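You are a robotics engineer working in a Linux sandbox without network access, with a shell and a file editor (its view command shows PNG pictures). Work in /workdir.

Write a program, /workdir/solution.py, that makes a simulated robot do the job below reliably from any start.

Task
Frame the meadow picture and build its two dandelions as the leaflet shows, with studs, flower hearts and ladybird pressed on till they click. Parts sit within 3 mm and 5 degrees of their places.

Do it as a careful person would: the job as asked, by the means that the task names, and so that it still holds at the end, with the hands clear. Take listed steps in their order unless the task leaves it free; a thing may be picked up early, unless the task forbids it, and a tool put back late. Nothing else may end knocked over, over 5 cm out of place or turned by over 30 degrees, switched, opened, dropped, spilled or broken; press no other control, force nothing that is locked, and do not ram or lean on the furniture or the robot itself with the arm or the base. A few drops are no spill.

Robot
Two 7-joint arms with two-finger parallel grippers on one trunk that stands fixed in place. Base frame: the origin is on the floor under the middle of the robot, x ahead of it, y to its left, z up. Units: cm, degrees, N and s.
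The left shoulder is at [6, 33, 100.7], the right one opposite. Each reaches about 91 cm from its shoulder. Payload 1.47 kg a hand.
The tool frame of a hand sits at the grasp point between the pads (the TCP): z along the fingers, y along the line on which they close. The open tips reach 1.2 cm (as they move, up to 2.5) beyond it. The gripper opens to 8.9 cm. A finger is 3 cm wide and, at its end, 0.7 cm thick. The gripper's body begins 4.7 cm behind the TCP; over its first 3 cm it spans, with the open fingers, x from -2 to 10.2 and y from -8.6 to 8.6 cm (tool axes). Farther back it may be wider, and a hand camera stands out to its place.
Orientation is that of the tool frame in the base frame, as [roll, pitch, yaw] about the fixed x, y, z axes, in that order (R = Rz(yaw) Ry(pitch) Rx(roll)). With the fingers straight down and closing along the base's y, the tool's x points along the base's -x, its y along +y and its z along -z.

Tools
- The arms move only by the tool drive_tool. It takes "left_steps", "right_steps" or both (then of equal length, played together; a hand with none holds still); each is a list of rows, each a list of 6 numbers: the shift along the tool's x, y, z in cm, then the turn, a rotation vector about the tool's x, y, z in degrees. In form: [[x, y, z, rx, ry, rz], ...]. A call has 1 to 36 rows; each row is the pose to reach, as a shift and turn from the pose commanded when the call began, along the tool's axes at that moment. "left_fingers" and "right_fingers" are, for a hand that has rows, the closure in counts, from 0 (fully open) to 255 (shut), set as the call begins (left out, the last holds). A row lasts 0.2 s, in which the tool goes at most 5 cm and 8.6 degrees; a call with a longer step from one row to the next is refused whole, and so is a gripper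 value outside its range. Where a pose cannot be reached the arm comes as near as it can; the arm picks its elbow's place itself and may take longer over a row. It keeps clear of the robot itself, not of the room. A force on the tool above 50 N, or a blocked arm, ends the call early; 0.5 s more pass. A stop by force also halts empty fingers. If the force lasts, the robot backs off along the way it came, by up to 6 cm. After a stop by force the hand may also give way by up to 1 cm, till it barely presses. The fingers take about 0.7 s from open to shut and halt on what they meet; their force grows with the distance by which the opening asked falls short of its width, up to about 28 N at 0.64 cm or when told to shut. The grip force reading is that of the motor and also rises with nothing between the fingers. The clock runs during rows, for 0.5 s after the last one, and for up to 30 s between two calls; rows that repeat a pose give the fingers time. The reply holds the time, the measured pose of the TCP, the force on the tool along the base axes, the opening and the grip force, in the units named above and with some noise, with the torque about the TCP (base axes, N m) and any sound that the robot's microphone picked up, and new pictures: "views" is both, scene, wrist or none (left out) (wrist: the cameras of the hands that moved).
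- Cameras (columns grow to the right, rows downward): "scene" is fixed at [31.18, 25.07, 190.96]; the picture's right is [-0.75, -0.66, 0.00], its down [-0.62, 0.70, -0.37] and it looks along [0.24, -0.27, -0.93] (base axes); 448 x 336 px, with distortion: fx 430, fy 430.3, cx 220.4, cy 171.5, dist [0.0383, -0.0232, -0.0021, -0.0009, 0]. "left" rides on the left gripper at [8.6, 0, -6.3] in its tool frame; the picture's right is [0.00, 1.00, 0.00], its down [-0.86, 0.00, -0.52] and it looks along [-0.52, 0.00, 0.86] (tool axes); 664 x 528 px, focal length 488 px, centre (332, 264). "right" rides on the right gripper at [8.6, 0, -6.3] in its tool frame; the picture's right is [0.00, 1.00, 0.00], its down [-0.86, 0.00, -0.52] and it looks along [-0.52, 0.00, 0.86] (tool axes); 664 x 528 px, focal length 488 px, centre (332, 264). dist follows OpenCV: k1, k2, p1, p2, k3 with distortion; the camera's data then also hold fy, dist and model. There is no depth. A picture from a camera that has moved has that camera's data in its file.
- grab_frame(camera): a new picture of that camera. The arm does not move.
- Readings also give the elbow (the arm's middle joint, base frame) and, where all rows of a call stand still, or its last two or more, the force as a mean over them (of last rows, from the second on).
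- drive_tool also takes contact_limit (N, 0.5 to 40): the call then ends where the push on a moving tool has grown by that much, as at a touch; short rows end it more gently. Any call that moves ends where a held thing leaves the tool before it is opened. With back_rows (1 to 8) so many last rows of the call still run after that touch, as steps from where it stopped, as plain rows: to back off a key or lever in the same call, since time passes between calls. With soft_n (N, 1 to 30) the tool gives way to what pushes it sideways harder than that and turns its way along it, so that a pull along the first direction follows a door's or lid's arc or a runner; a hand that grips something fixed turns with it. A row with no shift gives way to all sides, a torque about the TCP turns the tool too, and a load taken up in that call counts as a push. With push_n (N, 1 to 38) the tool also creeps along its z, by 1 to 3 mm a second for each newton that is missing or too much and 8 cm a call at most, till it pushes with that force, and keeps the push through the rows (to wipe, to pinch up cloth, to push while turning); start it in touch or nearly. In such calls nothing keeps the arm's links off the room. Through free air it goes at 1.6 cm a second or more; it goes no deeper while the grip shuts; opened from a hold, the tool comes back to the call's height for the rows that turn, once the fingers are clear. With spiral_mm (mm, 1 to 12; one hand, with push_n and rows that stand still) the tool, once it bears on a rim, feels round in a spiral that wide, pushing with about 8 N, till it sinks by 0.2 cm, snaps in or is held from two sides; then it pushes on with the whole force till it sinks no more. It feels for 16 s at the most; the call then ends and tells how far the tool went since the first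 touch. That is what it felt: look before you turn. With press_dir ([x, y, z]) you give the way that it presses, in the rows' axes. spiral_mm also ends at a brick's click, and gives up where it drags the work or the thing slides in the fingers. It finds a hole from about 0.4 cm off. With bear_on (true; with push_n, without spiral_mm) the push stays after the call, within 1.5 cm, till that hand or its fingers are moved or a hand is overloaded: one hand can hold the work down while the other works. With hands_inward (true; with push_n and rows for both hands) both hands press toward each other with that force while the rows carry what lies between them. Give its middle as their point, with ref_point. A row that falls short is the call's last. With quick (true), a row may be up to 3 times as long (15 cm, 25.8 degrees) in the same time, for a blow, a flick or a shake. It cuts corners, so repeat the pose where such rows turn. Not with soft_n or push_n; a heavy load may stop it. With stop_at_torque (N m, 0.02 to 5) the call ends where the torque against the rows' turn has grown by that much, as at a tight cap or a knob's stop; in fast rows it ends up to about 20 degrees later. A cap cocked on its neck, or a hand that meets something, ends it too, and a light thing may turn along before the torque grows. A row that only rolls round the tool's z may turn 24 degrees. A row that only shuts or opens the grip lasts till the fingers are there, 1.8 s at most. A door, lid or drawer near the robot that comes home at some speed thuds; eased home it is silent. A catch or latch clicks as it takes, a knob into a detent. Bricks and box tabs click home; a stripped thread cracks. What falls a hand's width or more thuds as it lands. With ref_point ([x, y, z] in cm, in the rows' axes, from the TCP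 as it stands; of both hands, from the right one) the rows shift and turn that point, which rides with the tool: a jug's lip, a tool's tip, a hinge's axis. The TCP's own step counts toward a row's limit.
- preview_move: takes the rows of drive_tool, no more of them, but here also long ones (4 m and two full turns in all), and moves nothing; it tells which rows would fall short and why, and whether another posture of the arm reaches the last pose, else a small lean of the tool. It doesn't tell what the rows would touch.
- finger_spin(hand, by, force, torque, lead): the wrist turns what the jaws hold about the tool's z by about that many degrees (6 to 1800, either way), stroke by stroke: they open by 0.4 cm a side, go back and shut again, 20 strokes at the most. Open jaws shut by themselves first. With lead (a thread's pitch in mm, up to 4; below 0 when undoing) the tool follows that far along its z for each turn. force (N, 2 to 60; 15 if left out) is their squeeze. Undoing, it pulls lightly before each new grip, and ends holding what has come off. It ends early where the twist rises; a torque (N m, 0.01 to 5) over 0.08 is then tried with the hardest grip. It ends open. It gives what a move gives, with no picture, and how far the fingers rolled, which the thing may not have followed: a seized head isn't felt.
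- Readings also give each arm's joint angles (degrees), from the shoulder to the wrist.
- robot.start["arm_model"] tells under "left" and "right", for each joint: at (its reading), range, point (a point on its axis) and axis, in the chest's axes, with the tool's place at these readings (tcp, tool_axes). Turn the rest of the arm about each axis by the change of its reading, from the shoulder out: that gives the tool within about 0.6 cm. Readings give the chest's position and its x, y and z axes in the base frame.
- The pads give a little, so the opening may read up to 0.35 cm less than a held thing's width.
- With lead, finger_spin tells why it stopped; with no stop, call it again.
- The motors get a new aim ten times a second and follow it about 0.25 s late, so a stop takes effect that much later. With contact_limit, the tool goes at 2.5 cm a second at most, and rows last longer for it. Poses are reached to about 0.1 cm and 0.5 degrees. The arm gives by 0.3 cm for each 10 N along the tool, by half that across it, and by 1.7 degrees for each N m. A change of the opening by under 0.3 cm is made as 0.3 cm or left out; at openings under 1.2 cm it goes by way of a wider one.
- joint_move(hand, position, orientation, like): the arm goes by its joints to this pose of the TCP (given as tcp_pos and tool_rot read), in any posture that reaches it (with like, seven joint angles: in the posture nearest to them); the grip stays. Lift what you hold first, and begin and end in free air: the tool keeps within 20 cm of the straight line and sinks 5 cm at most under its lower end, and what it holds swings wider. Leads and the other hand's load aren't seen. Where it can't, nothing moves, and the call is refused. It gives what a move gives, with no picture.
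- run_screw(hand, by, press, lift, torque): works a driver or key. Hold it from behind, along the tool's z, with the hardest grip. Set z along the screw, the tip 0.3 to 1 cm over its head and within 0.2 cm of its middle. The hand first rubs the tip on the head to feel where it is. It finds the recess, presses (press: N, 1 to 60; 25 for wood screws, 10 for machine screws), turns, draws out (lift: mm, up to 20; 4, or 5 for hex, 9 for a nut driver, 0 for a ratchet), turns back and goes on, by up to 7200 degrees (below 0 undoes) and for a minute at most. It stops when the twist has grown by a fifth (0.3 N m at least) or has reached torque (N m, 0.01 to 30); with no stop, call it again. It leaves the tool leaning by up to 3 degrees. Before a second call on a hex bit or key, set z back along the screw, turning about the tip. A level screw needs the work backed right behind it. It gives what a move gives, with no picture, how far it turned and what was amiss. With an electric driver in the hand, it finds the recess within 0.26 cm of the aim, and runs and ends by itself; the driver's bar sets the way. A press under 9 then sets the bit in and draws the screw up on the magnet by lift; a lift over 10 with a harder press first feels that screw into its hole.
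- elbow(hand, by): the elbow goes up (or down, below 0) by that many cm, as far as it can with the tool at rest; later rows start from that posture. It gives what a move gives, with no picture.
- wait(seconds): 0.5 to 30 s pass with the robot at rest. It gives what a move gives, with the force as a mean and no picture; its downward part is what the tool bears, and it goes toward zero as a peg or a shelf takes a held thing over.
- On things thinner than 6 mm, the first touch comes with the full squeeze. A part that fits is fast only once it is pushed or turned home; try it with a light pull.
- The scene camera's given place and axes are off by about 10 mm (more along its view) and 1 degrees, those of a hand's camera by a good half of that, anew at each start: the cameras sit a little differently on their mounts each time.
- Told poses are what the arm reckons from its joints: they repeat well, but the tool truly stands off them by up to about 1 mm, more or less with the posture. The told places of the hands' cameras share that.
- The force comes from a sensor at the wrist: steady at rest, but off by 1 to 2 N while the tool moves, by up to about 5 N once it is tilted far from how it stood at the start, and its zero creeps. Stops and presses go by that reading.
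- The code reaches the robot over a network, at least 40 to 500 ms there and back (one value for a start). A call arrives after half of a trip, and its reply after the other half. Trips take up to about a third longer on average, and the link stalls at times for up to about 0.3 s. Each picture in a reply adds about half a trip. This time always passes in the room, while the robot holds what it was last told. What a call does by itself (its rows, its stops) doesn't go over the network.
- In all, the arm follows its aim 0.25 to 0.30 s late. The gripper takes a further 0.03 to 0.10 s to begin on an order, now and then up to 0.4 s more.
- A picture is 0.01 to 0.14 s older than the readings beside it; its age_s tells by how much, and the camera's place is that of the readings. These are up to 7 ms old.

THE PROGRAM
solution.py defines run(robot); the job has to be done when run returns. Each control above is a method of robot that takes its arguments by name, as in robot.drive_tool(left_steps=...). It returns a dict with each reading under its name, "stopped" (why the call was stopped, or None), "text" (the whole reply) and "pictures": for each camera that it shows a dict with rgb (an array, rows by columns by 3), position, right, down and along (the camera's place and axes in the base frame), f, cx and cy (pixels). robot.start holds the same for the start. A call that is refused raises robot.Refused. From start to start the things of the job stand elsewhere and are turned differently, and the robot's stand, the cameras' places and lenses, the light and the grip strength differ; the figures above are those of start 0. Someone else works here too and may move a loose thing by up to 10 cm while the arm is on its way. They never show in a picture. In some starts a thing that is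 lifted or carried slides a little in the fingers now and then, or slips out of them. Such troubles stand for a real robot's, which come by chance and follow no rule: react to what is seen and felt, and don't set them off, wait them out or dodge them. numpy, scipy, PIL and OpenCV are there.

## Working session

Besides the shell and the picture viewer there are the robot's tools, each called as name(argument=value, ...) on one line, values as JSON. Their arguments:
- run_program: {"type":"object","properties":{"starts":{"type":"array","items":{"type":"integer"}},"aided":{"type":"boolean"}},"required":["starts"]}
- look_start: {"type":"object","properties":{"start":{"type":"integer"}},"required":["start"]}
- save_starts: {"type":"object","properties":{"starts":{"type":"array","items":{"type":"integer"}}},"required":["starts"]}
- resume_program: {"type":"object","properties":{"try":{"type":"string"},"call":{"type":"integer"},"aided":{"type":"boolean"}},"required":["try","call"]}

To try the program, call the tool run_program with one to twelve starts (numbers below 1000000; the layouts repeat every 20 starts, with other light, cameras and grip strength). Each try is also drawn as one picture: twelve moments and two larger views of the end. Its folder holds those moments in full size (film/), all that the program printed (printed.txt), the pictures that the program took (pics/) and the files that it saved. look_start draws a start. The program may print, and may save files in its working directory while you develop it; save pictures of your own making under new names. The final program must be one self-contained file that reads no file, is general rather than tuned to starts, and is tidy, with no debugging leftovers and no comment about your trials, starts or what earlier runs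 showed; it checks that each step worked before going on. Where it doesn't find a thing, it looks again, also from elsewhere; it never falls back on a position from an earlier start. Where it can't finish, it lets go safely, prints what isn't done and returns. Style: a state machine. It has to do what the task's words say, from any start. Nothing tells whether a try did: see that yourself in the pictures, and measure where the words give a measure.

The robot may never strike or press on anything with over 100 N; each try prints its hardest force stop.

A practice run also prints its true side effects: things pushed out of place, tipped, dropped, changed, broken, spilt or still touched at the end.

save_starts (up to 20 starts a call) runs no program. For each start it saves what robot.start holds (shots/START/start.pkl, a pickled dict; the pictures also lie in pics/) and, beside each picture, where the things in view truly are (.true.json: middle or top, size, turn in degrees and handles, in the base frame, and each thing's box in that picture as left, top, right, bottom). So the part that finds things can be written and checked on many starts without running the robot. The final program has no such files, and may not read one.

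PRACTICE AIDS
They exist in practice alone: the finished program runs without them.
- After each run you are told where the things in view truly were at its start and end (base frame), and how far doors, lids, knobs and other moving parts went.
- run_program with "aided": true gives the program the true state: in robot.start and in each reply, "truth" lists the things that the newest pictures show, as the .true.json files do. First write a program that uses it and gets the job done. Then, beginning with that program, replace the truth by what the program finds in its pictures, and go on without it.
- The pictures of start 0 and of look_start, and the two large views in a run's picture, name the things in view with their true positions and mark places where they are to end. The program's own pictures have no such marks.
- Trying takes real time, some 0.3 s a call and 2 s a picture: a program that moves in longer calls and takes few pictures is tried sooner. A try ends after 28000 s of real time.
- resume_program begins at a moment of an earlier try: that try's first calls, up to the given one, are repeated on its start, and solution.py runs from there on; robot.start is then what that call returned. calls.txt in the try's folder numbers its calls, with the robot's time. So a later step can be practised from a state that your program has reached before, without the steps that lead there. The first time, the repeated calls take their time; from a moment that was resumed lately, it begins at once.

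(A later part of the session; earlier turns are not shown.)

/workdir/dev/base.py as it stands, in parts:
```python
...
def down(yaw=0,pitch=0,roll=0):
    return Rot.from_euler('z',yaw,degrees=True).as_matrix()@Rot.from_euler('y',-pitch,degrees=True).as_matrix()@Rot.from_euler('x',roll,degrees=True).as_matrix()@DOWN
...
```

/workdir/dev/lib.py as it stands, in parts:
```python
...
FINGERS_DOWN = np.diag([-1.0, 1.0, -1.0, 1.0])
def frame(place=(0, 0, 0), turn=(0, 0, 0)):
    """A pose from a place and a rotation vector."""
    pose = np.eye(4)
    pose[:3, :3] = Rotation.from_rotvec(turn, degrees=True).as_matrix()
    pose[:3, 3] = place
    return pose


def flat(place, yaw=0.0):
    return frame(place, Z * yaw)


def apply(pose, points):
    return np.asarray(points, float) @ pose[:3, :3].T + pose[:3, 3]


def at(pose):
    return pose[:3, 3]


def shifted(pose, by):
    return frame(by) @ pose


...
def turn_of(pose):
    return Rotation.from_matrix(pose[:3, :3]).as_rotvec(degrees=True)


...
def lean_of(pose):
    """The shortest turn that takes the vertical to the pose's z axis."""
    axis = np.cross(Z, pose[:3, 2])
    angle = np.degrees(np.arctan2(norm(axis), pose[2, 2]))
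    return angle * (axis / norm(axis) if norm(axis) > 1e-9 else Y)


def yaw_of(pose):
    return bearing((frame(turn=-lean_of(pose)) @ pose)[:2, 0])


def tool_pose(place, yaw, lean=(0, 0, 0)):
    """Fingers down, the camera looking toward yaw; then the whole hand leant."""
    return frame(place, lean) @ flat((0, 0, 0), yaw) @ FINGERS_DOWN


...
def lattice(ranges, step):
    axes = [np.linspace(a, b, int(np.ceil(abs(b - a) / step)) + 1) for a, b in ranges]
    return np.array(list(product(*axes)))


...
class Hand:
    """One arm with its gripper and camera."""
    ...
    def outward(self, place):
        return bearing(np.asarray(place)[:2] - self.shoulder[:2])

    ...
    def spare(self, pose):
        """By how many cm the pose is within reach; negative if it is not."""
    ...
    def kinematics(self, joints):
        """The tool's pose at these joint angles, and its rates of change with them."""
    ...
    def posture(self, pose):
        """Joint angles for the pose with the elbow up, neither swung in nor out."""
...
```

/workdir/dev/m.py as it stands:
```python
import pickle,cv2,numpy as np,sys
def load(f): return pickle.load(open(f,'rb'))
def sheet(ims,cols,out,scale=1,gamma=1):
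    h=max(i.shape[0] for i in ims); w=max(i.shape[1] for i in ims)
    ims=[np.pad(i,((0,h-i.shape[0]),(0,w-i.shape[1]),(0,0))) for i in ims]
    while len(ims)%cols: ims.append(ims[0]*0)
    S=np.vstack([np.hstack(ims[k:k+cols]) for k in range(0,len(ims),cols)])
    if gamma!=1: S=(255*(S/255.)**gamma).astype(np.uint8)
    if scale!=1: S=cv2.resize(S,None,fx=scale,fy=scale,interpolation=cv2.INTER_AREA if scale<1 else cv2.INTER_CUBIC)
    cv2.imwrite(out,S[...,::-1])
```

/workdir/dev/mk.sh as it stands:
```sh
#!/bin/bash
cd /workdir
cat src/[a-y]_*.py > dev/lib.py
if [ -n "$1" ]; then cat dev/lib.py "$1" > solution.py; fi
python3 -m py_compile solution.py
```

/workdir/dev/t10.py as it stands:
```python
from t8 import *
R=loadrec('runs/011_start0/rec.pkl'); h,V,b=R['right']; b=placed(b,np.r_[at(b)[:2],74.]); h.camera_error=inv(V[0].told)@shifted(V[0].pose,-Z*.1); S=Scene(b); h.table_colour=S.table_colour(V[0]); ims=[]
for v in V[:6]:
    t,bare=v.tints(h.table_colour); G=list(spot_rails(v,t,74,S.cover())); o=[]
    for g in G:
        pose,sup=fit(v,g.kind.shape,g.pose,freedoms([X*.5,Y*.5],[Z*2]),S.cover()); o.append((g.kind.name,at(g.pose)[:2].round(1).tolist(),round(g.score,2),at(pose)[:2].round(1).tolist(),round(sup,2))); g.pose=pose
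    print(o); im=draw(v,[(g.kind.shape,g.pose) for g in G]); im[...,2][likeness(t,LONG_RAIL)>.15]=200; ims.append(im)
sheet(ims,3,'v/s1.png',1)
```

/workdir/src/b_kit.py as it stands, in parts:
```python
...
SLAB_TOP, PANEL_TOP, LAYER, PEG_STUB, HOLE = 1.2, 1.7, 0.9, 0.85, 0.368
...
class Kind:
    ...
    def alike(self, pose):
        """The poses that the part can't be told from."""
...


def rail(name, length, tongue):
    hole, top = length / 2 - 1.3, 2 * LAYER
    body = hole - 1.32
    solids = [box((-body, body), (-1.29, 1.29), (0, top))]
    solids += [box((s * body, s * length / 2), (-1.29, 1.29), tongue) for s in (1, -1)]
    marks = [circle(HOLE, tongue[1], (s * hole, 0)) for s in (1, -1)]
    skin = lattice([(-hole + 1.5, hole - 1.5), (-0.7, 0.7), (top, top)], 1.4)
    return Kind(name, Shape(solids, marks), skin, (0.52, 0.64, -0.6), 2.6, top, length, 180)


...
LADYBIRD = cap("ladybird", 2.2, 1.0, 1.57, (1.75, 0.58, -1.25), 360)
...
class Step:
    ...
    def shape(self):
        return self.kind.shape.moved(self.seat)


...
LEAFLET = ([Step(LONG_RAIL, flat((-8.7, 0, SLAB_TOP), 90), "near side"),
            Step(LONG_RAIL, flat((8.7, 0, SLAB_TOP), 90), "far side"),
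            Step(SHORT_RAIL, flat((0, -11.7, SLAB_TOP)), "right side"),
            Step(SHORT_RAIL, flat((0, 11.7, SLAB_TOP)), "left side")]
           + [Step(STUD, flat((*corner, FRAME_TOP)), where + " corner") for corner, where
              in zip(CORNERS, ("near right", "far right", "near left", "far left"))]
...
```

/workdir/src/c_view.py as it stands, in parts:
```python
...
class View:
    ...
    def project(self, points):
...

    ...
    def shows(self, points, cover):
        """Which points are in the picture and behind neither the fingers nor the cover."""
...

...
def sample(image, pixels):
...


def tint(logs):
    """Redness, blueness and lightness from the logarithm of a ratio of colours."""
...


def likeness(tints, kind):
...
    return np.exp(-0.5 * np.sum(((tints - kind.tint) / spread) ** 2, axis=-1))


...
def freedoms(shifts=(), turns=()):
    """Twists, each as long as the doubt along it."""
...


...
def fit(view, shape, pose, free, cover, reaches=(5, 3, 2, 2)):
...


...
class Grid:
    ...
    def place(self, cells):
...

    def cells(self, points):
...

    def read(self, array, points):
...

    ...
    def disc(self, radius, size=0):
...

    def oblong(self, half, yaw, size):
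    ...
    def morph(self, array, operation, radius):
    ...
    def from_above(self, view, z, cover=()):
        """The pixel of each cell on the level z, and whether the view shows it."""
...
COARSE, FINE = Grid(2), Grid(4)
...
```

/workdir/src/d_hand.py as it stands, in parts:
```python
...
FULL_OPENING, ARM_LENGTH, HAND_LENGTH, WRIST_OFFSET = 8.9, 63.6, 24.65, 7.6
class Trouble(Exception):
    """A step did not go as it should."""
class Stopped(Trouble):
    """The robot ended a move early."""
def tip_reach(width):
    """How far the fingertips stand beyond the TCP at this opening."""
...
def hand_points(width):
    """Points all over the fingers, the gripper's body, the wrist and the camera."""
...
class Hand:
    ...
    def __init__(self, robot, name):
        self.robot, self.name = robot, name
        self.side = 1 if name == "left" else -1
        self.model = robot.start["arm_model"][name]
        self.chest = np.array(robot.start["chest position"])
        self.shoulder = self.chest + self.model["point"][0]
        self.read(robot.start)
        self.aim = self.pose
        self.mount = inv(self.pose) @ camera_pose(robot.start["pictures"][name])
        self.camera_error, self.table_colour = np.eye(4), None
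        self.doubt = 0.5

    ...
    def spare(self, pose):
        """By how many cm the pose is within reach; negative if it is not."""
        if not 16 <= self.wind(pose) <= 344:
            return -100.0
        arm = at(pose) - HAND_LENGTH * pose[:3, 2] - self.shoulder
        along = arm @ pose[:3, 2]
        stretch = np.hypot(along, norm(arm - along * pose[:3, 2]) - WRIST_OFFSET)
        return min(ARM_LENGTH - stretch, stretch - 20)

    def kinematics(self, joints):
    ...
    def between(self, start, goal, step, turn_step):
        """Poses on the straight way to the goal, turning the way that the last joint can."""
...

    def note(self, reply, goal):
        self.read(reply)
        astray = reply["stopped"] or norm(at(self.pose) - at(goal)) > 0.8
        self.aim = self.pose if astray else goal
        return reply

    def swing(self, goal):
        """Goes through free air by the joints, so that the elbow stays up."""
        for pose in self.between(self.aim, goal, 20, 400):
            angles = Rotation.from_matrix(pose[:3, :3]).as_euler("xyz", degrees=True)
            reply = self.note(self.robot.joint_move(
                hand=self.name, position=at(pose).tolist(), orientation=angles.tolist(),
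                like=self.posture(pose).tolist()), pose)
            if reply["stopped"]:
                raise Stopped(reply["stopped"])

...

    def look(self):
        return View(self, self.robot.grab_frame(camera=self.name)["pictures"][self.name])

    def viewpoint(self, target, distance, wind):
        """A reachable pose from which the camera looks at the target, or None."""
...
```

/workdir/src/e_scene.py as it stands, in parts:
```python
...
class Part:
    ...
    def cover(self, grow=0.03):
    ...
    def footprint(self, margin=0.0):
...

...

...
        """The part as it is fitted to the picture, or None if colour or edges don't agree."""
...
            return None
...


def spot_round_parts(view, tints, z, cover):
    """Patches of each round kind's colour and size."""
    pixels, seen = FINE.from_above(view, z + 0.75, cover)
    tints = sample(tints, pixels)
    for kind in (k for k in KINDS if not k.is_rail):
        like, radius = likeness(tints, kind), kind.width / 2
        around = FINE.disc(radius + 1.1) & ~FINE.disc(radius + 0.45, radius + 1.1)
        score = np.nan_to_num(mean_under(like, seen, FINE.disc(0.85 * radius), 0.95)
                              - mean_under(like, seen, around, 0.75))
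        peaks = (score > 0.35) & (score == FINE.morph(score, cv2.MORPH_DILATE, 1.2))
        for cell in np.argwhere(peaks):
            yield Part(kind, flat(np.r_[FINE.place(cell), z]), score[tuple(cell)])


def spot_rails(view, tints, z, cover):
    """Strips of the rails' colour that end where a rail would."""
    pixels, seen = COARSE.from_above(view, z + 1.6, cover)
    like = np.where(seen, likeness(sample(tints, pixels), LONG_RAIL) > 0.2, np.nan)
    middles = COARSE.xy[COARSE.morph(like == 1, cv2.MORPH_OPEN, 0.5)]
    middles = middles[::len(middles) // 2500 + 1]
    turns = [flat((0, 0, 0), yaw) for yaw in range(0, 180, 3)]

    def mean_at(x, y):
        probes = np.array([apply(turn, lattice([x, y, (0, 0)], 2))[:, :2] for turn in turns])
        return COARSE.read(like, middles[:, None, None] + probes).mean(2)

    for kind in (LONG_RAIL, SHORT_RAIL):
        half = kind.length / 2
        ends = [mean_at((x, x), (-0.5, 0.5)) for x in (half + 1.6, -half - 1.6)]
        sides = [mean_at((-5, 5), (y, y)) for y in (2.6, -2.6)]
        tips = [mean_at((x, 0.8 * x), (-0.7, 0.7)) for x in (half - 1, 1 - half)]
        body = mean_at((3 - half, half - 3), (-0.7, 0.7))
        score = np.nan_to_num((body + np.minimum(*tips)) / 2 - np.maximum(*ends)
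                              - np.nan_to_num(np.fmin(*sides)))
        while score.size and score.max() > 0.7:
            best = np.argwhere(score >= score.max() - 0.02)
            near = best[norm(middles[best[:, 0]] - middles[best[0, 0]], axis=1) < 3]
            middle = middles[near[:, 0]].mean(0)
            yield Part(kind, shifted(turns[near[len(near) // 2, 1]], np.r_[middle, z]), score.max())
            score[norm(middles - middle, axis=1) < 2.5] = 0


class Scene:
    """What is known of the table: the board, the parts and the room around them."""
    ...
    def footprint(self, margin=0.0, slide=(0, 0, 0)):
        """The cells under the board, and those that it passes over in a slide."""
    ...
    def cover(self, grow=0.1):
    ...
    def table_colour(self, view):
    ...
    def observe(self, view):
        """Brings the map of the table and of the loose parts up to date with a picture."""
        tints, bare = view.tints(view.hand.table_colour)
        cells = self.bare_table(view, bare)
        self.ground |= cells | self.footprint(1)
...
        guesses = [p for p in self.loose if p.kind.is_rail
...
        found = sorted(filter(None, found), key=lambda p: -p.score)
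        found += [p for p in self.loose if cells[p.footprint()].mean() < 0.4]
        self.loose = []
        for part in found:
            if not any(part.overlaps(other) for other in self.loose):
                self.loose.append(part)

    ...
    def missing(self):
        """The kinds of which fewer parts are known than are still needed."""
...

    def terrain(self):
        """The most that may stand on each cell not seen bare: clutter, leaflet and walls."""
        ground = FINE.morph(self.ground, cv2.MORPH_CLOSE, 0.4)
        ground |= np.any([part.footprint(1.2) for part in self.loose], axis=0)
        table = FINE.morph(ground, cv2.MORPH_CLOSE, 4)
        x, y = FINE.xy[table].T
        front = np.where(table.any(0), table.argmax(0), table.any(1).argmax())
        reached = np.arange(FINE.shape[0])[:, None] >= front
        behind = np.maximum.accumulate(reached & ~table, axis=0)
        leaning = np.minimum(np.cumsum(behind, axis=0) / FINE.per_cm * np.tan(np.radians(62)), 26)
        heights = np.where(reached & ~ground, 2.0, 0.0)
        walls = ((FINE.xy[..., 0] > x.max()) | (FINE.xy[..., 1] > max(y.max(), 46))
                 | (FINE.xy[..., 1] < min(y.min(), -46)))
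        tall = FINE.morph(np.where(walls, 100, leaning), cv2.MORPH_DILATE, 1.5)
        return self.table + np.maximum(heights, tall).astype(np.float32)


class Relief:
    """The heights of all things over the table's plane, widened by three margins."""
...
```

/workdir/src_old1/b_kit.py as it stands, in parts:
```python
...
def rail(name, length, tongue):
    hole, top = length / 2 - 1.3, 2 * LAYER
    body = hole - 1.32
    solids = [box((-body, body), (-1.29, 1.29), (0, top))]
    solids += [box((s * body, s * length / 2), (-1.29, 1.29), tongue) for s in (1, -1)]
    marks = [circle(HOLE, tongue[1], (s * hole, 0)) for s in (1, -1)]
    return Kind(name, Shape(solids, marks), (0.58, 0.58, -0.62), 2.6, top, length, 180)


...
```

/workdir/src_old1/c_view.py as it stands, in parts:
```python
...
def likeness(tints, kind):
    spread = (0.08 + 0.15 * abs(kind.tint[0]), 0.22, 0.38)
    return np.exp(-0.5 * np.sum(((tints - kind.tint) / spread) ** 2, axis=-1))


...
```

View /workdir/v/s1.png

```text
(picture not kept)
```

```bash
cd /workdir && python3 - <<'E'
s=open('src/b_kit.py').read()
s=s.replace('(0.58, 0.58, -0.62), 2.6','(0.52, 0.64, -0.6), 2.6')
open('src/b_kit.py','w').write(s)
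s=open('src/c_view.py').read()
s=s.replace('''    spread = (0.08 + 0.15 * abs(kind.tint[0]), 0.22, 0.38)
''','''    spread = (0.22, 0.25, 0.5) if kind.is_rail else (0.08 + 0.15 * abs(kind.tint[0]), 0.22, 0.38)
''')
open('src/c_view.py','w').write(s)
s=open('src/e_scene.py').read()
i=s.index("    def pixels(self"); j=s.index("def spot_round_parts")
s=s[:i]+'''    def coloured(self, view, tints, points, cover):
        """How much the shown ones of these points have the part's colour; NaN if few are."""
        points = apply(self.pose, points)
        pixels = view.project(points[view.shows(points, cover)])
        return likeness(sample(tints, pixels[None]), self.kind).mean() if len(pixels) > 3 else np.nan

    def measure(self, view, tints, cover):
        """The part as it is fitted to the picture, or None if colour or edges don't agree."""
        kind = self.kind
        free = freedoms([X / 2, Y / 2], [2 * Z]) if kind.is_rail else freedoms([X / 4, Y / 4])
        pose, support = fit(view, kind.shape, self.pose, free, cover)
        part = Part(kind, pose, 1 + support if kind.is_rail else self.score, view)
        part.support = support
        if support < 0.75 or not part.coloured(view, tints, kind.skin, cover) > 0.2:
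            return None
        beyond = [lattice([(x, x), (-0.8, 0.8), (0, 0)], 0.4) for x in
                  (kind.length / 2 + 0.5, -kind.length / 2 - 0.5) if kind.is_rail]
        goes_on = any(part.coloured(view, tints, end, cover + part.cover()) > 0.3 for end in beyond)
        return None if goes_on else part


'''+s[j:]
i=s.index("        guesses = [p for p"); j=s.index("        found = sorted(filter")
s=s[:i]+'''        guesses = [p for p in self.loose if p.kind.is_rail
                   and view.shows(apply(p.pose, p.kind.skin), cover).sum() > 6]
        spots = [*spot_rails(view, tints, self.table, cover),
                 *spot_round_parts(view, tints, self.table, cover)]
        guesses += [p for p in spots if cells[p.footprint(1.9) & ~p.footprint(0.4)].mean() > 0.5]
        found = [guess.measure(view, tints, cover) for guess in guesses]
'''+s[j:]
s=s.replace("        cover, found = self.cover(), []\n","        cover = self.cover()\n")
s=s.replace("LONG_RAIL) > 0.15, np.nan)","LONG_RAIL) > 0.2, np.nan)")
s=s.replace("for x in (half + 2, -half - 2)]","for x in (half + 1.6, -half - 1.6)]")
open('src/e_scene.py','w').write(s)
E
dev/mk.sh; python3 dev/t8.py; python3 dev/t10.py
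```

```text
0 right 1.4 n=16 missing ['yellow heart'] ['ladybird:0.55/1.00 !!10.9 [ 72.9 -16.8]']
0 left 1.5 n=17 missing [] ['ladybird:0.55/0.96 !!10.8 [ 73.  -17.1]']
2 right 1.8 n=13 missing ['long rail', 'calyx', 'yellow wide ring', 'white wide ring'] ['ladybird:0.62/0.91 !!4.4 [ 77.2 -40.3]', 'brown heart:0.78/1.00 !!0.4 [69.3 15.6]', 'grey small ring:0.73/1.00 !!0.5 [74.2 18.6]', 'orange small ring:0.49/1.00 !!0.4 [61.  17.8]']
2 left 1.4 n=17 missing [] ['ladybird:0.62/0.91 !!4.4 [ 77.2 -40.3]']
12 right 1.3 n=14 missing ['white wide ring', 'orange small ring', 'yellow heart'] ['ladybird:0.59/0.94 !!8.0 [ 46.2 -34.2]', 'yellow wide ring:0.85/1.00 !!0.5 [72.  14.3]', 'calyx:0.72/1.00 !!0.5 [51.9 13.8]']
12 left 1.2 n=17 missing [] ['ladybird:0.60/0.88 !!8.2 [ 46.1 -34.1]', 'short rail:1.93/0.93 !!0.4 [ 68.7 -43.3]']
[('long rail', [52.5, -2.0], np.float64(1.0), [52.4, -1.8], 0.94), ('short rail', [99.5, 4.0], np.float64(0.72), [99.3, 3.8], 0.48)]
[('long rail', [52.5, -1.2], np.float64(1.0), [52.4, -1.6], 0.88)]
[('long rail', [52.5, -1.8], np.float64(1.0), [52.4, -1.7], 0.96)]
[('long rail', [53.2, -0.8], np.float64(0.73), [52.4, -1.8], 0.92), ('short rail', [46.5, 2.5], np.float64(1.0), [46.3, 1.2], 0.81), ('short rail', [52.5, -1.0], np.float64(0.81), [52.4, -2.0], 0.79)]
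[('long rail', [46.0, 1.5], np.float64(1.0), [46.2, 1.4], 0.94), ('long rail', [52.0, -2.0], np.float64(1.0), [52.3, -1.7], 0.82)]
[('long rail', [60.2, -37.0], np.float64(0.81), [60.0, -36.3], 0.69), ('long rail', [78.7, -35.6], np.float64(0.74), [78.6, -34.8], 0.69), ('short rail', [60.0, -37.0], np.float64(1.0), [59.9, -35.9], 0.92), ('short rail', [78.3, -31.9], np.float64(1.0), [78.1, -31.6], 0.94), ('short rail', [68.5, -47.0], np.float64(0.84), [68.7, -46.2], 0.34), ('short rail', [60.0, -39.5], np.float64(0.78), [59.9, -38.6], 0.45), ('short rail', [77.5, -29.5], np.float64(0.75), [78.1, -31.5], 0.93)]
```

```bash
cd /workdir && cat > dev/t11.py <<'E'
from ld import *
class R: start=pickle.load(open('shots/0/start.pkl','rb'))
h=Hand(R,'right')
for a,b in (((40,-33),(60,-33)),((55,-33),(75,-33)),((65,-33),(76.5,-33)),((60,-33),(60,-13)),((45,-20),(60,-7))):
    A,B=[tool_pose((*p,83),h.outward(p)+90) for p in (a,b)]
    qa,qb=h.posture(A),h.posture(B)
    m=h.kinematics((qa+qb)/2)[0]; print(a,b,(at(m)-(at(A)+at(B))/2).round(2),lean_of(m@FINGERS_DOWN).round(1),qb.round(0),round(h.spare(B),1),(at(h.kinematics(qb)[0])-at(B)).round(2))
t=time.time(); [h.spare(A) for _ in range(1000)]; print(time.time()-t)
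t=time.time(); [h.posture(A) for _ in range(20)]; print((time.time()-t)/20)
E
python3 dev/t11.py; cat runs/008_start0/printed.txt | cut -c1-200 | head -40
```

```text
(40, -33) (60, -33) [ 0.46 -0.    1.15] [-0.  0.  0.] [ -0.  23.   0. 111.   0.  47.  90.] 16.7 [-0. -0. -0.]
(55, -33) (75, -33) [ 1.98 -0.    0.92] [-0.  0.  0.] [-0. 54.  0. 58.  0. 67. 90.] 1.8 [-0.  0. -0.]
(65, -33) (76.5, -33) [ 1.28 -0.    0.36] [-0. -0.  0.] [-0. 60.  0. 48.  0. 72. 90.] 0.3 [-0.  0. -0.]
(60, -33) (60, -13) [ 0.95 -0.15  0.03] [-0. -0.  0.] [ 20.  29.   0. 101.   0.  50.  90.] 13.1 [-0. -0. -0.]
(45, -20) (60, -7) [ 1.01 -0.24  0.83] [-0. -0.  0.] [26. 33.  0. 94.  0. 53. 90.] 10.8 [-0. -0. -0.]
0.07666277885437012
0.007955801486968995
[-48.4, 14.8, 43.8, 127.9, 75.8, 82.3, 132.3]
stud 1.88 28.1 [ 0.1 -0.1  0.1] [ 45.7  -22.63  76.66]
1.88 [ 0.  -0.3 -0.3]
stopped stopped in row 4 (right hand): the arm was blocked (forearm on something outside); the commanded pose is now the measured one [ 49.76  -0.53 100.27] [ 50.  -1. 100.]
stopped stopped in row 2 (right hand): the arm was blocked (forearm on something outside); the commanded pose is now the measured one [49.43 -1.06 99.84] [ 45.7 -22.6  86. ]
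stopped stopped in row 2 (right hand): the arm was blocked (forearm on something outside); the commanded pose is now the measured one [49.09 -0.85 99.78] [ 45.7        -22.6         76.69570463]
stopped stopped in row 2 (right hand): the arm was blocked; the commanded pose is now the measured one [48.88 -0.78 99.85] [ 45.7 -22.6  88. ]
stopped stopped in row 4 (right hand): the arm was blocked (forearm on something outside); the commanded pose is now the measured one [53.52 -3.79 97.26] [ 73.1 -16.8  86. ]
stopped stopped in row 3 (right hand): the arm was blocked (forearm on something outside); the commanded pose is now the measured one [55.15 -4.62 95.93] [ 73.1 -16.8  80. ]
stopped stopped in row 10 (right hand): the arm was blocked; the commanded pose is now the measured one [62.28 -9.3  88.36] [ 73.1        -16.8         76.64210326]
lady 0.0 21.1 [ 0.   0.2 -0.3] [62.28 -9.3  88.36]
0.0 [0.1 0.  0.1]
stopped stopped in row 6 (right hand): the arm was blocked (forearm on something outside); the commanded pose is now the measured one [49.91 -0.9  99.89] [ 50.  -1. 100.]
stopped stopped in row 4 (right hand): the arm was blocked (forearm on something outside); the commanded pose is now the measured one [54.64 -4.   97.36] [ 73.1 -16.8  86. ]
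stopped stopped in row 4 (right hand): the arm was blocked (forearm on something outside); the commanded pose is now the measured one [56.97 -5.37 95.05] [ 73.1        -16.8         76.69210326]
stopped stopped in row 3 (right hand): the arm was blocked (forearm on something outside); the commanded pose is now the measured one [58.8  -6.76 94.16] [ 73.1 -16.8  88. ]
stopped stopped in row 12 (right hand): the arm was blocked (forearm on something outside); the commanded pose is now the measured one [ 59.06 -28.8   87.91] [ 59.9 -37.5  86. ]
stopped stopped in row 3 (right hand): the arm was blocked (forearm on something outside); the commanded pose is now the measured one [ 58.96 -28.67  86.96] [ 59.9 -37.5  80. ]
stopped stopped in row 4 (right hand): the arm was blocked (forearm on something outside); the commanded pose is now the measured one [ 58.81 -28.27  85.76] [ 59.9        -37.5         76.63092033]
short 0.0 23.0 [-0.1 -0.1  0.1] [ 58.81 -28.26  85.76]
stopped stopped in row 3 (right hand): the arm was blocked (forearm on something outside); the commanded pose is now the measured one [ 58.93 -29.2   85.58] [ 59.9        -37.5         83.63092033]
0.0 [-0.1  0.   0.1]
stopped stopped in row 8 (right hand): the arm was blocked (forearm on something outside); the commanded pose is now the measured one [49.87  0.41 99.87] [ 50.  -1. 100.]
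stopped stopped in row 2 (right hand): the arm was blocked (forearm on something outside); the commanded pose is now the measured one [50.15 -0.64 99.46] [ 59.9 -37.5  86. ]
stopped stopped in row 2 (right hand): the arm was blocked (forearm on something outside); the commanded pose is now the measured one [49.76 -0.5  99.19] [ 59.9        -37.5         76.68092033]
stopped stopped in row 2 (right hand): the arm was blocked (forearm on something outside); the commanded pose is now the measured one [49.69 -0.63 99.05] [ 59.9 -37.5  88. ]
stopped None [ 49.67  29.58 105.12] [ 50.  30. 105.]
stopped stopped in row 3 (right hand): the arm was blocked (forearm on something outside); the commanded pose is now the measured one [49.65 -2.75 99.73] [ 50. -30. 108.]
stopped stopped in row 2 (right hand): the arm was blocked (forearm on something outside); the commanded pose is now the measured one [49.45 -2.95 99.75] [ 50. -14. 100.]
calyx 5.36 27.6 [0.3 0.3 0.3] [58.26 29.56 76.34]
5.36 [ 0.2  0.3 -0.3]
stopped stopped in row 11 (right hand): the arm was blocked (hand on the other arm); the commanded pose is now the measured one [50.99  3.79 99.53] [ 50.   1. 100.]
stopped None [50.19  0.7  99.36] [ 50.   1. 100.]
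stopped None [58.78 29.38 86.1 ] [58.3 29.6 86. ]
white 4.68 28.2 [0.2 0.1 1. ] [61.04 20.17 76.4 ]
4.68 [ 0.5  0.3 -0.2]
stopped stopped in row 9 (right hand): the force on the tool passed its limit at 51 N (the readings are from after the stop) (hand on the other arm); the commanded pose is now the measured one [51.93 
stopped stopped in row 8 (right hand): the arm was blocked (hand on the other arm); the commanded pose is now the measured one [51.03  3.02 98.09] [ 50.   1. 100.]
orange 3.24 28.2 [0.5 0.3 0.6] [69.16 24.   76.76]
3.24 [ 0.4  0.3 -0.1]
```

```bash
cd /workdir && python3 - <<'E'
s=open('src/d_hand.py').read()
s=s.replace('''        return min(ARM_LENGTH - stretch, stretch - 20)
''','''        return min(ARM_LENGTH - stretch, stretch - 20, self.side * at(pose)[1] + 24)

    def upright(self, place, wind=180):
        return tool_pose(place, self.outward(place) + wind)
''')
s=s.replace('''        for pose in self.between(self.aim, goal, 20, 400):''','''        for pose in self.between(self.pose, goal, step, 400):''')
s=s.replace("def swing(self, goal):","def swing(self, goal, step=14):")
i=s.index("    def note("); j=s.index("    def swing")
s=s[:i]+s[j:]
i=s.index("            reply = self.note(self.robot.joint_move("); j=s.index("    def look(self)")
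s=s[:i]+'''            reply = self.robot.joint_move(hand=self.name, position=at(pose).tolist(),
                                          orientation=angles.tolist(),
                                          like=self.posture(pose).tolist())
            self.read(reply)
            if reply["stopped"]:
                raise Stopped(reply["stopped"])

    def drive(self, poses, opening=None, **options):
        """One call of drive_tool through these poses, counted from where the tool truly is."""
        steps = [inv(self.pose) @ pose for pose in poses]
        options[self.name + "_steps"] = [np.r_[at(s), turn_of(s)].round(4).tolist() for s in steps]
        if opening is not None:
            counts = np.clip(round(255 * (1 - opening / FULL_OPENING)), 0, 255)
            options[self.name + "_fingers"] = int(counts)
        reply = self.robot.drive_tool(**options)
        self.read(reply)
        return reply

    def move(self, *goals, opening=None):
        """Goes straight from one goal nearby to the next."""
        poses = [self.pose]
        for goal in goals:
            poses += self.between(poses[-1], goal, 2, 6)
        reply = self.drive(poses[1:], opening)
        if reply["stopped"]:
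            raise Stopped(reply["stopped"])

    def feel(self, goal, limit, step=0.4, **options):
        """Goes straight toward the goal; tells whether it met something on the way."""
        step = max(step, norm(at(goal) - at(self.pose)) / 34)
        reply = self.drive(self.between(self.pose, goal, step, 4), contact_limit=limit, **options)
        return bool(reply["stopped"])

    def grip(self, opening):
        self.drive([self.pose] * 3, opening)

'''+s[j:]
s=s.replace("        self.aim = self.pose\n","")
open('src/d_hand.py','w').write(s)
E
cat > src/f_plan.py <<'E'


# ---------------------------------------------------------------- planning

CARRY_LEVEL, STAND_OFF, SLACK, RELEASE = 6.8, 6.5, 1.6, 0.8
PITCHES = (0, -7, 7, -14, 14, -22, -30, -38, -45)
STEEPEST_MOUNT = 14


@dataclass
class Plan:
    """How a hand takes a part, and the spot to put it on; None if it goes to its seat."""
    hand: Hand
    part: Part
    pick: np.ndarray     # the tool's pose
    grip: np.ndarray     # the part's pose in the tool's frame
    cost: float
    spot: np.ndarray = None


@cache
def grip_of(kind, pitch, along):
    """The pose in the tool's frame of a level part that the pitched fingers hold low down."""
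    side = 1 if pitch >= 0 else -1
    inset = min(1.5, 0.35 / np.tan(np.radians(2 * abs(pitch) + 0.1)))
    tool = tool_pose((0, 0, 0), 0, -pitch * Y)
    low_corner = apply(tool, (1.5 * side, 0, tip_reach(kind.width)))
    return inv(shifted(tool, (along - side * inset, 0, 0.75 if kind.is_rail else 0.17) - low_corner))


def grasps(part, to_mount):
    """Tool pose, grip and cost of each way to take a part; a rail's hole must stay in sight."""
    kind, alongs, rolls = part.kind, [0], [0]
    if kind.is_rail:
        hole = kind.length / 2 - 1.3
        alongs = [6.5 - hole, 5 - hole, 3.5 - hole] + ([] if to_mount else [0, 3, 6])
        rolls = [0, -6, 6, -13, 13, -20, 20]
    pitches = [p for p in PITCHES if abs(p) <= STEEPEST_MOUNT or not to_mount]
    for turn, pitch, along, roll in product(range(0, 360, 180 if kind.is_rail else 15),
                                            pitches, alongs, rolls):
        grip, spin = grip_of(kind, pitch, along), flat((0, 0, 0), turn)
        rolled = frame(Z * (0.9 + 0.02 * abs(roll)), X * roll) @ frame(-0.9 * Z)
        cost = 0.07 * abs(pitch) + 0.14 * abs(roll) + 0.1 * abs(along)
        if kind is LADYBIRD:
            yield (part.pose @ spin @ inv(grip), grip @ inv(spin),
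                   cost + 2 * np.sin(np.radians(turn)) ** 2)
        else:
            yield part.pose @ spin @ rolled @ inv(grip), grip, cost


def stand_off(kind, pick):
    """The pose from which the camera sees the part before the fingers go round it."""
    return pick @ frame((3 if kind.is_rail else 0, 0, -STAND_OFF))


class Planner:
    """Finds ways to take, carry and set down parts in the scene as it is now."""

    def __init__(self, scene, hands, working):
        self.scene, self.hands, self.working = scene, hands, working
        self.relief = cache(lambda without=None: Relief(scene, without))

    def raised(self, pose, points):
        """The pose, lifted until all the points are above the board's pegs."""
        low = apply(pose, points)[:, 2].min()
        return shifted(pose, Z * max(0, self.scene.table + CARRY_LEVEL - low))

    def hover(self, hand, kind, put, grip):
        """The pose above and beside a seat from which both the held part and the peg are seen."""
        aside = (put @ grip)[:3, 1] if kind.is_rail else -put[:3, 0] * (1, 1, 0)
        if kind.is_rail:
            aside = aside * np.sign(aside @ (hand.shoulder - at(put)))
        pose = shifted(put, aside * (2.8 if kind.is_rail else kind.width / 2))
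        return self.raised(pose, at(grip)[None])

    def picks(self, part, to_mount):
        """The ways in which a hand can take the part, cheapest first."""
        plans, relief = [], self.relief(part)
        points = hand_points(part.kind.width + SLACK)
        for hand, (tool, grip, cost) in product(self.hands, grasps(part, to_mount)):
            outward = flat((0, 0, 0), hand.outward(at(tool)))[:3, 0]
            if tool[2, 2] > -0.95 and tool[:3, 2] @ outward < 0.6 * norm(tool[:2, 2]):
                continue
            back = stand_off(part.kind, tool)
            if all(hand.spare(pose) > 0 for pose in (tool, back, self.raised(tool, points))):
                room = min(relief.room(pose, points) for pose in (tool, back, tool @ frame(-2 * Z)))
                cost += (3 - room) ** 2 * 0.4 + 0.2 * (hand is not self.working)
                cost += 0.001 * abs(hand.wind(tool) - 180)
                plans += [Plan(hand, part, tool, grip, cost)] if room else []
        return sorted(plans, key=lambda plan: plan.cost)

    def put(self, plan, target):
        """The cost and the tool pose of the best way to set the part down there, or None."""
        hand, kind, ways = plan.hand, plan.part.kind, []
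        for pose in kind.alike(target):
            tool = pose @ inv(plan.grip)
            poses = (tool, self.hover(hand, kind, tool, plan.grip))
            spare = min(hand.spare(pose) for pose in poses)
            outward = flat((0, 0, 0), hand.outward(at(tool)))[:3, 0]
            if spare > 0 and (tool[2, 2] < -0.95 or tool[:3, 2] @ outward > 0):
                points = hand_points(kind.width + RELEASE)
                room = min(self.relief(plan.part).room(pose, points) for pose in poses)
                cost = (3 - room) ** 2 * 0.3 + 0.001 * abs(hand.wind(tool) - hand.wind(plan.pick))
                ways += [(cost + 0.1 * max(0, 2 - spare), tool)] if room else []
        return min(ways, key=lambda way: way[0], default=None)

    def direct(self, parts, seat):
        """The best plan that takes one of the parts straight to the seat, or None."""
        best, puts = None, {}
        for part in parts:
            for plan in self.picks(part, True):
                plan.cost += 0.01 * norm(at(part.pose) - at(seat))
                if best and plan.cost >= best.cost:
                    break
                key = (plan.hand, plan.grip.round(3).tobytes())
                if key not in puts:
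                    puts[key] = self.put(plan, seat)
                if puts[key]:
                    plan.cost += puts[key][0]
                    best = plan if not best or plan.cost < best.cost else best
        return best

    def spots(self, part, reserved):
        """Poses of the part on free table, nearest first."""
        scene, kind = self.scene, part.kind
        taken = ~scene.level_ground() | scene.footprint(1) | reserved
        taken |= np.any([p.footprint() for p in scene.loose if p is not part], axis=0)
        found = []
        for yaw in range(0, 180, 30) if kind.is_rail else [yaw_of(part.pose)]:
            half = (kind.length / 2 + 1.8, kind.width / 2 + 2.2)
            kernel = FINE.oblong(half, yaw, 16) if kind.is_rail else FINE.disc(half[1])
            free = cv2.filter2D(taken.astype(np.float32), -1, kernel.astype(np.float32)) < 0.5
            places = FINE.xy[::8, ::8][free[::8, ::8]]
            found += [flat(np.r_[xy, scene.table], yaw) for xy in places]
        return sorted(found, key=lambda pose: norm(at(pose) - at(part.pose)))

    def relay(self, parts, seat=None, reserved=False):
        """A plan that moves one of the parts to a spot from which it gets to the seat, or None."""
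        plans = sorted((plan for part in parts for plan in self.picks(part, False)),
                       key=lambda plan: plan.cost)
        for plan in {(p.hand, p.part): p for p in reversed(plans)}.values().__reversed__():
            kind = plan.part.kind
            for margin in (1.5, -3):
                takers = [h for h in self.hands if seat is None or reach(h, kind, seat) > margin]
                spots = (spot for spot in self.spots(plan.part, reserved)
                         if any(reach(h, kind, spot) > margin for h in takers)
                         and self.put(plan, spot))
                for plan.spot in islice(spots, 0, 24, 3):
                    if seat is None or self.direct([Part(kind, plan.spot)], seat):
                        return plan
        return None

    def slide(self, steps):
        """The shift of the board that best brings the seats in reach, and the parts in its way."""
        scene, level, options = self.scene, self.scene.level_ground(), []
        prints = [(part, part.footprint()) for part in scene.loose]
        takers = {}
        for step in steps:
            near = {h: max((reach(h, p.kind, p.pose) for p in scene.loose if p.kind is step.kind),
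                           default=0) for h in self.hands}
            takers[step] = [h for h in self.hands if near[h] >= min(-5, max(near.values()))]
        for shift in product(np.arange(0, -22, -1.5), (0, -3, 3, -6, 6), [0]):
            swept = scene.footprint(1, shift)
            if any(shift) and not level[swept].all():
                continue
            blockers = [part for part, cells in prints if any(shift) and (cells & swept).any()]
            cost = 1.5 * len(blockers) + 0.8 * any(shift) + 0.02 * norm(shift)
            for step in steps:
                seat = shifted(scene.board, shift) @ step.seat
                spare = {hand: reach(hand, step.kind, seat) for hand in self.hands}
                cost += np.interp(max(spare[h] for h in takers[step]), (-5, -3, 0, 1.5), (1, 0.4, 0.3, 0))
                if step is steps[0]:
                    cost += 10 * max(0, 1.5 - max(spare.values()))
            options.append((cost, np.array(shift), blockers))
        return min(options, key=lambda option: option[0])[1:]

    def route(self, hand, goal, load=np.zeros((0, 3))):
        """Poses from which the hand swings on to get to the goal without touching anything."""
        points = np.vstack([hand_points(round(hand.width, 1)), load])
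        start, end = self.raised(hand.pose, points), self.raised(goal, points)

        def like(pose, place):
            return tool_pose(place, hand.outward(place) + hand.wind(pose), lean_of(pose @ FINGERS_DOWN))

        routes = [[], [like(end, at(start))], [like(start, at(end))]]
        for z in (max(at(start)[2], at(end)[2]), self.scene.table + 30):
            hub = np.r_[at(self.scene.home)[:2] + (-18, 15 * hand.side), z]
            routes.append([like(start, hub), like(end, hub)])
        for vias in routes:
            stops = [start, *vias, end]
            poses = [p for a, b in zip(stops, stops[1:]) for p in hand.between(a, b, 2, 10)]
            if all(hand.spare(p) > -0.6 and self.relief().room(p, points) for p in poses[:-1]):
                return stops
        raise Trouble("no clear way for the hand")


def reach(hand, kind, pose):
    """By how many cm the upright hand can reach a part's grip."""
    along = kind.length / 2 - 7.8 if kind.is_rail else 0
    return max(hand.spare(hand.upright(apply(pose, (x, 0, 2.5)))) for x in {along, -along})
E
python3 - <<'E'
s=open('/workdir/src/e_scene.py').read()
s=s.replace('''    def terrain(self):
        """The most that may stand on each cell not seen bare: clutter, leaflet and walls."""
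        ground = FINE.morph(self.ground, cv2.MORPH_CLOSE, 0.4)
        ground |= np.any([part.footprint(1.2) for part in self.loose], axis=0)
''','''    def level_ground(self):
        """The cells of the table with nothing on them but the board and the parts."""
        return (FINE.morph(self.ground, cv2.MORPH_CLOSE, 0.4)
                | np.any([part.footprint(1.2) for part in self.loose], axis=0))

    def terrain(self):
        """The most that may stand on each other cell: clutter, the leaflet and walls."""
        ground = self.level_ground()
''')
open('/workdir/src/e_scene.py','w').write(s)
E
cat > src/g_job.py <<'E'


# ---------------------------------------------------------------- the job

class State(Enum):
    FIND_BOARD = auto()
    CALIBRATE = auto()
    SEARCH = auto()
    PLAN = auto()
    SLIDE = auto()
    PICK = auto()
    RELAY = auto()
    MOUNT = auto()
    PRESS = auto()
    CHECK = auto()
    RECOVER = auto()
    RESTORE = auto()
    GIVE_UP = auto()
    DONE = auto()


SEARCHES = ((48, 330), (32, 250), (44, 150), (26, 90), (36, 30))   # distance and right-hand wind


class Job:
    """The state machine. Each state is a method that returns the next state."""

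    def __init__(self, robot):
        self.robot = robot
        self.hands = [Hand(robot, "right"), Hand(robot, "left")]
        self.hand = self.hands[0]
        self.scene = self.plan = self.shift = None
        self.holding = False
        self.troubles = self.searches = 0

    def run(self):
        state = State.FIND_BOARD
        while state is not State.DONE:
            try:
                state = getattr(self, state.name.lower())()
            except (Trouble, self.robot.Refused) as trouble:
                print(f"{state.name}: {trouble}")
                self.troubles += 1
                state = State.RECOVER if self.troubles < 8 else State.GIVE_UP

    @property
    def steps(self):
        return [step for step in LEAFLET if step not in self.scene.mounted]

    def planner(self):
        return Planner(self.scene, self.hands, self.hand)

    # ---- moving about

    def parking(self, hand):
        return hand.upright((26, 32 * hand.side, 106), 180 + 90 * hand.side)

    def use(self, hand):
        """Makes this the working hand; the other one goes out of its way."""
        if hand is not self.hand:
            self.travel(self.parking(self.hand))
            self.hand = hand

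    def travel(self, goal):
        hand, load = self.hand, np.zeros((0, 3))
        if self.holding:
            load = apply(self.plan.grip, self.plan.part.kind.shape.points)
        start, *stops = self.planner().route(hand, goal, load)
        if norm(at(start) - at(hand.pose)) > 0.5:
            hand.move(start)
        for stop in stops:
            hand.swing(stop)
        if norm(at(goal) - at(stops[-1])) > 0.1:
            hand.move(goal)

    def look_at(self, target, distance, wind):
        """A picture of the target from a safe pose, or None if there is none."""
        hand, relief = self.hand, Relief(self.scene)
        for other in sorted(range(30, 331, 30), key=lambda w: abs(w - wind)):
            pose = hand.viewpoint(target, distance, other)
            if pose is not None and relief.room(pose, hand_points(round(hand.width, 1))) == 3:
                self.travel(pose)
                return hand.look()
        return None

    def explore(self, distance, wind, around, enough=lambda: False):
        """Looks over the working hand's half of the table, outward from a place."""
        scene, hand = self.scene, self.hand
        offset = FINE.xy - at(scene.home)[:2]
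        todo = (hand.side * offset[..., 1] > -2) & (np.abs(offset) < (30, 52)).all(-1)
        wind = wind if hand.side < 0 else 360 - wind
        hand.grip(FULL_OPENING)
        while not enough():
            places = FINE.xy[FINE.morph(todo & FINE.morph(scene.level_ground(), cv2.MORPH_DILATE, 1.5),
                                        cv2.MORPH_OPEN, 1.5)]
            if not len(places):
                return
            nearest = places[norm(places - around[:2], axis=1).argmin()]
            target = places[norm(places - nearest, axis=1) < 0.45 * distance].mean(0)
            todo &= np.minimum(norm(FINE.xy - target, axis=2), norm(FINE.xy - nearest, axis=2)) > 5
            view = self.look_at(np.r_[target, scene.table], distance, wind)
            if view:
                scene.observe(view)
                seen = FINE.morph(FINE.from_above(view, scene.table)[1], cv2.MORPH_ERODE, 3)
                todo &= ~seen | (norm(FINE.xy - at(view.pose)[:2], axis=2) > 0.95 * distance)

    # ---- getting to know the place

    def find_board(self):
        for hand in self.hands:
            hand.swing(self.parking(hand), 25)
        for x, y, wind in ((62, -5, 330), (62, 15, 300), (72, -15, 300), (52, 0, 240)):
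            self.hand.swing(self.hand.viewpoint(np.array([x, y, 76]), 50, wind), 25)
            board = find_board(self.hand.look(), np.arange(64, 85, 2.5))
            if board is not None:
                self.scene = Scene(board)
                return State.CALIBRATE
        print("The picture board was not found.")
        return State.GIVE_UP

    def calibrate(self):
        """Each hand finds how its camera sits, feels the table's level and maps its side."""
        scene = self.scene
        for hand in (h for h in self.hands if h.table_colour is None):
            self.use(hand)
            views = []
            for wind, x, y, distance in ((330, 0, 0, 40), (255, -7, 0, 36), (180, -3, -7, 42),
                                         (90, 0, 7, 34)):
                hand.swing(hand.viewpoint(at(scene.board) + (x, y * hand.side, 0), distance,
                                          wind if hand.side < 0 else 360 - wind), 25)
                views.append(hand.look())
            board = calibrate(hand, views, scene.board, False)
            touch = tool_pose(apply(board, (-8.7, 7 * hand.side, SLAB_TOP + tip_reach(0))),
                              yaw_of(board) - 90 * hand.side)
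            hand.swing(shifted(touch, (3, 0, 14)) if hand.spare(shifted(touch, (3, 0, 14))) > 0
                       else shifted(touch, Z * 14))
            views.append(hand.look())
            hand.move(shifted(touch, Z * 2.2), opening=0)
            if not hand.feel(shifted(touch, Z * -2.2), 2, 0.15):
                raise Trouble("the fingers did not meet the board")
            rise = Z * (at(hand.pose)[2] - at(touch)[2])
            hand.move(shifted(touch, Z * 12))
            hand.grip(FULL_OPENING)
            hand.swing(tool_pose(apply(board, (-6, 4 * hand.side, 16)), yaw_of(board) + 90 * hand.side)
                       if hand.spare(hand.upright(apply(board, (-6, 4 * hand.side, 16)))) > 0 else
                       tool_pose(at(hand.pose), yaw_of(board) + 90 * hand.side))
            views.append(hand.look())
            hand.camera_error = inv(views[0].told) @ shifted(views[0].pose, rise)
            scene.board = scene.home = calibrate(hand, views, shifted(board, rise), True)
            hand.doubt, hand.table_colour = 0, scene.table_colour(views[0])
            for view in views[:4]:
                scene.observe(view)
            self.explore(*SEARCHES[0], at(scene.board))
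        return State.SEARCH if scene.missing() else State.PLAN

    def search(self):
        """Looks again for missing parts, each time from elsewhere."""
        scene = self.scene
        self.searches += 1
        around = at(self.hand.pose)
        for hand in sorted(self.hands, key=lambda h: h is not self.hand):
            if scene.missing():
                self.use(hand)
                self.explore(*SEARCHES[self.searches % len(SEARCHES)], around,
                             lambda: not scene.missing())
        return State.SEARCH if scene.missing() and self.searches < len(SEARCHES) else State.PLAN

    # ---- one part

    def plan_next(self):
        """The plan for the next move of a part, or None if the board is to slide first."""
        scene, planner, steps = self.scene, self.planner(), self.steps
        parts = [part for part in scene.loose if part.kind is steps[0].kind]
        seat = scene.board @ steps[0].seat
        plan = None
        if scene.mounted:
            self.shift, blockers = planner.slide(steps)
            if blockers:
                plan = planner.relay(blockers, reserved=scene.footprint(2, self.shift))
            elif self.shift.any():
                return None
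        plan = plan or planner.direct(parts, seat) or planner.relay(parts, seat)
        if plan is None:
            raise Trouble(f"no way to bring the {steps[0].kind.name} to its seat")
        return plan

    def plan_(self):
        if not self.steps:
            return State.RESTORE
        if self.steps[0].kind in self.scene.missing() and self.searches < len(SEARCHES):
            return State.SEARCH
        self.plan = self.plan_next()
        return State.PICK if self.plan else State.SLIDE
E
```

```text
(no output)
```

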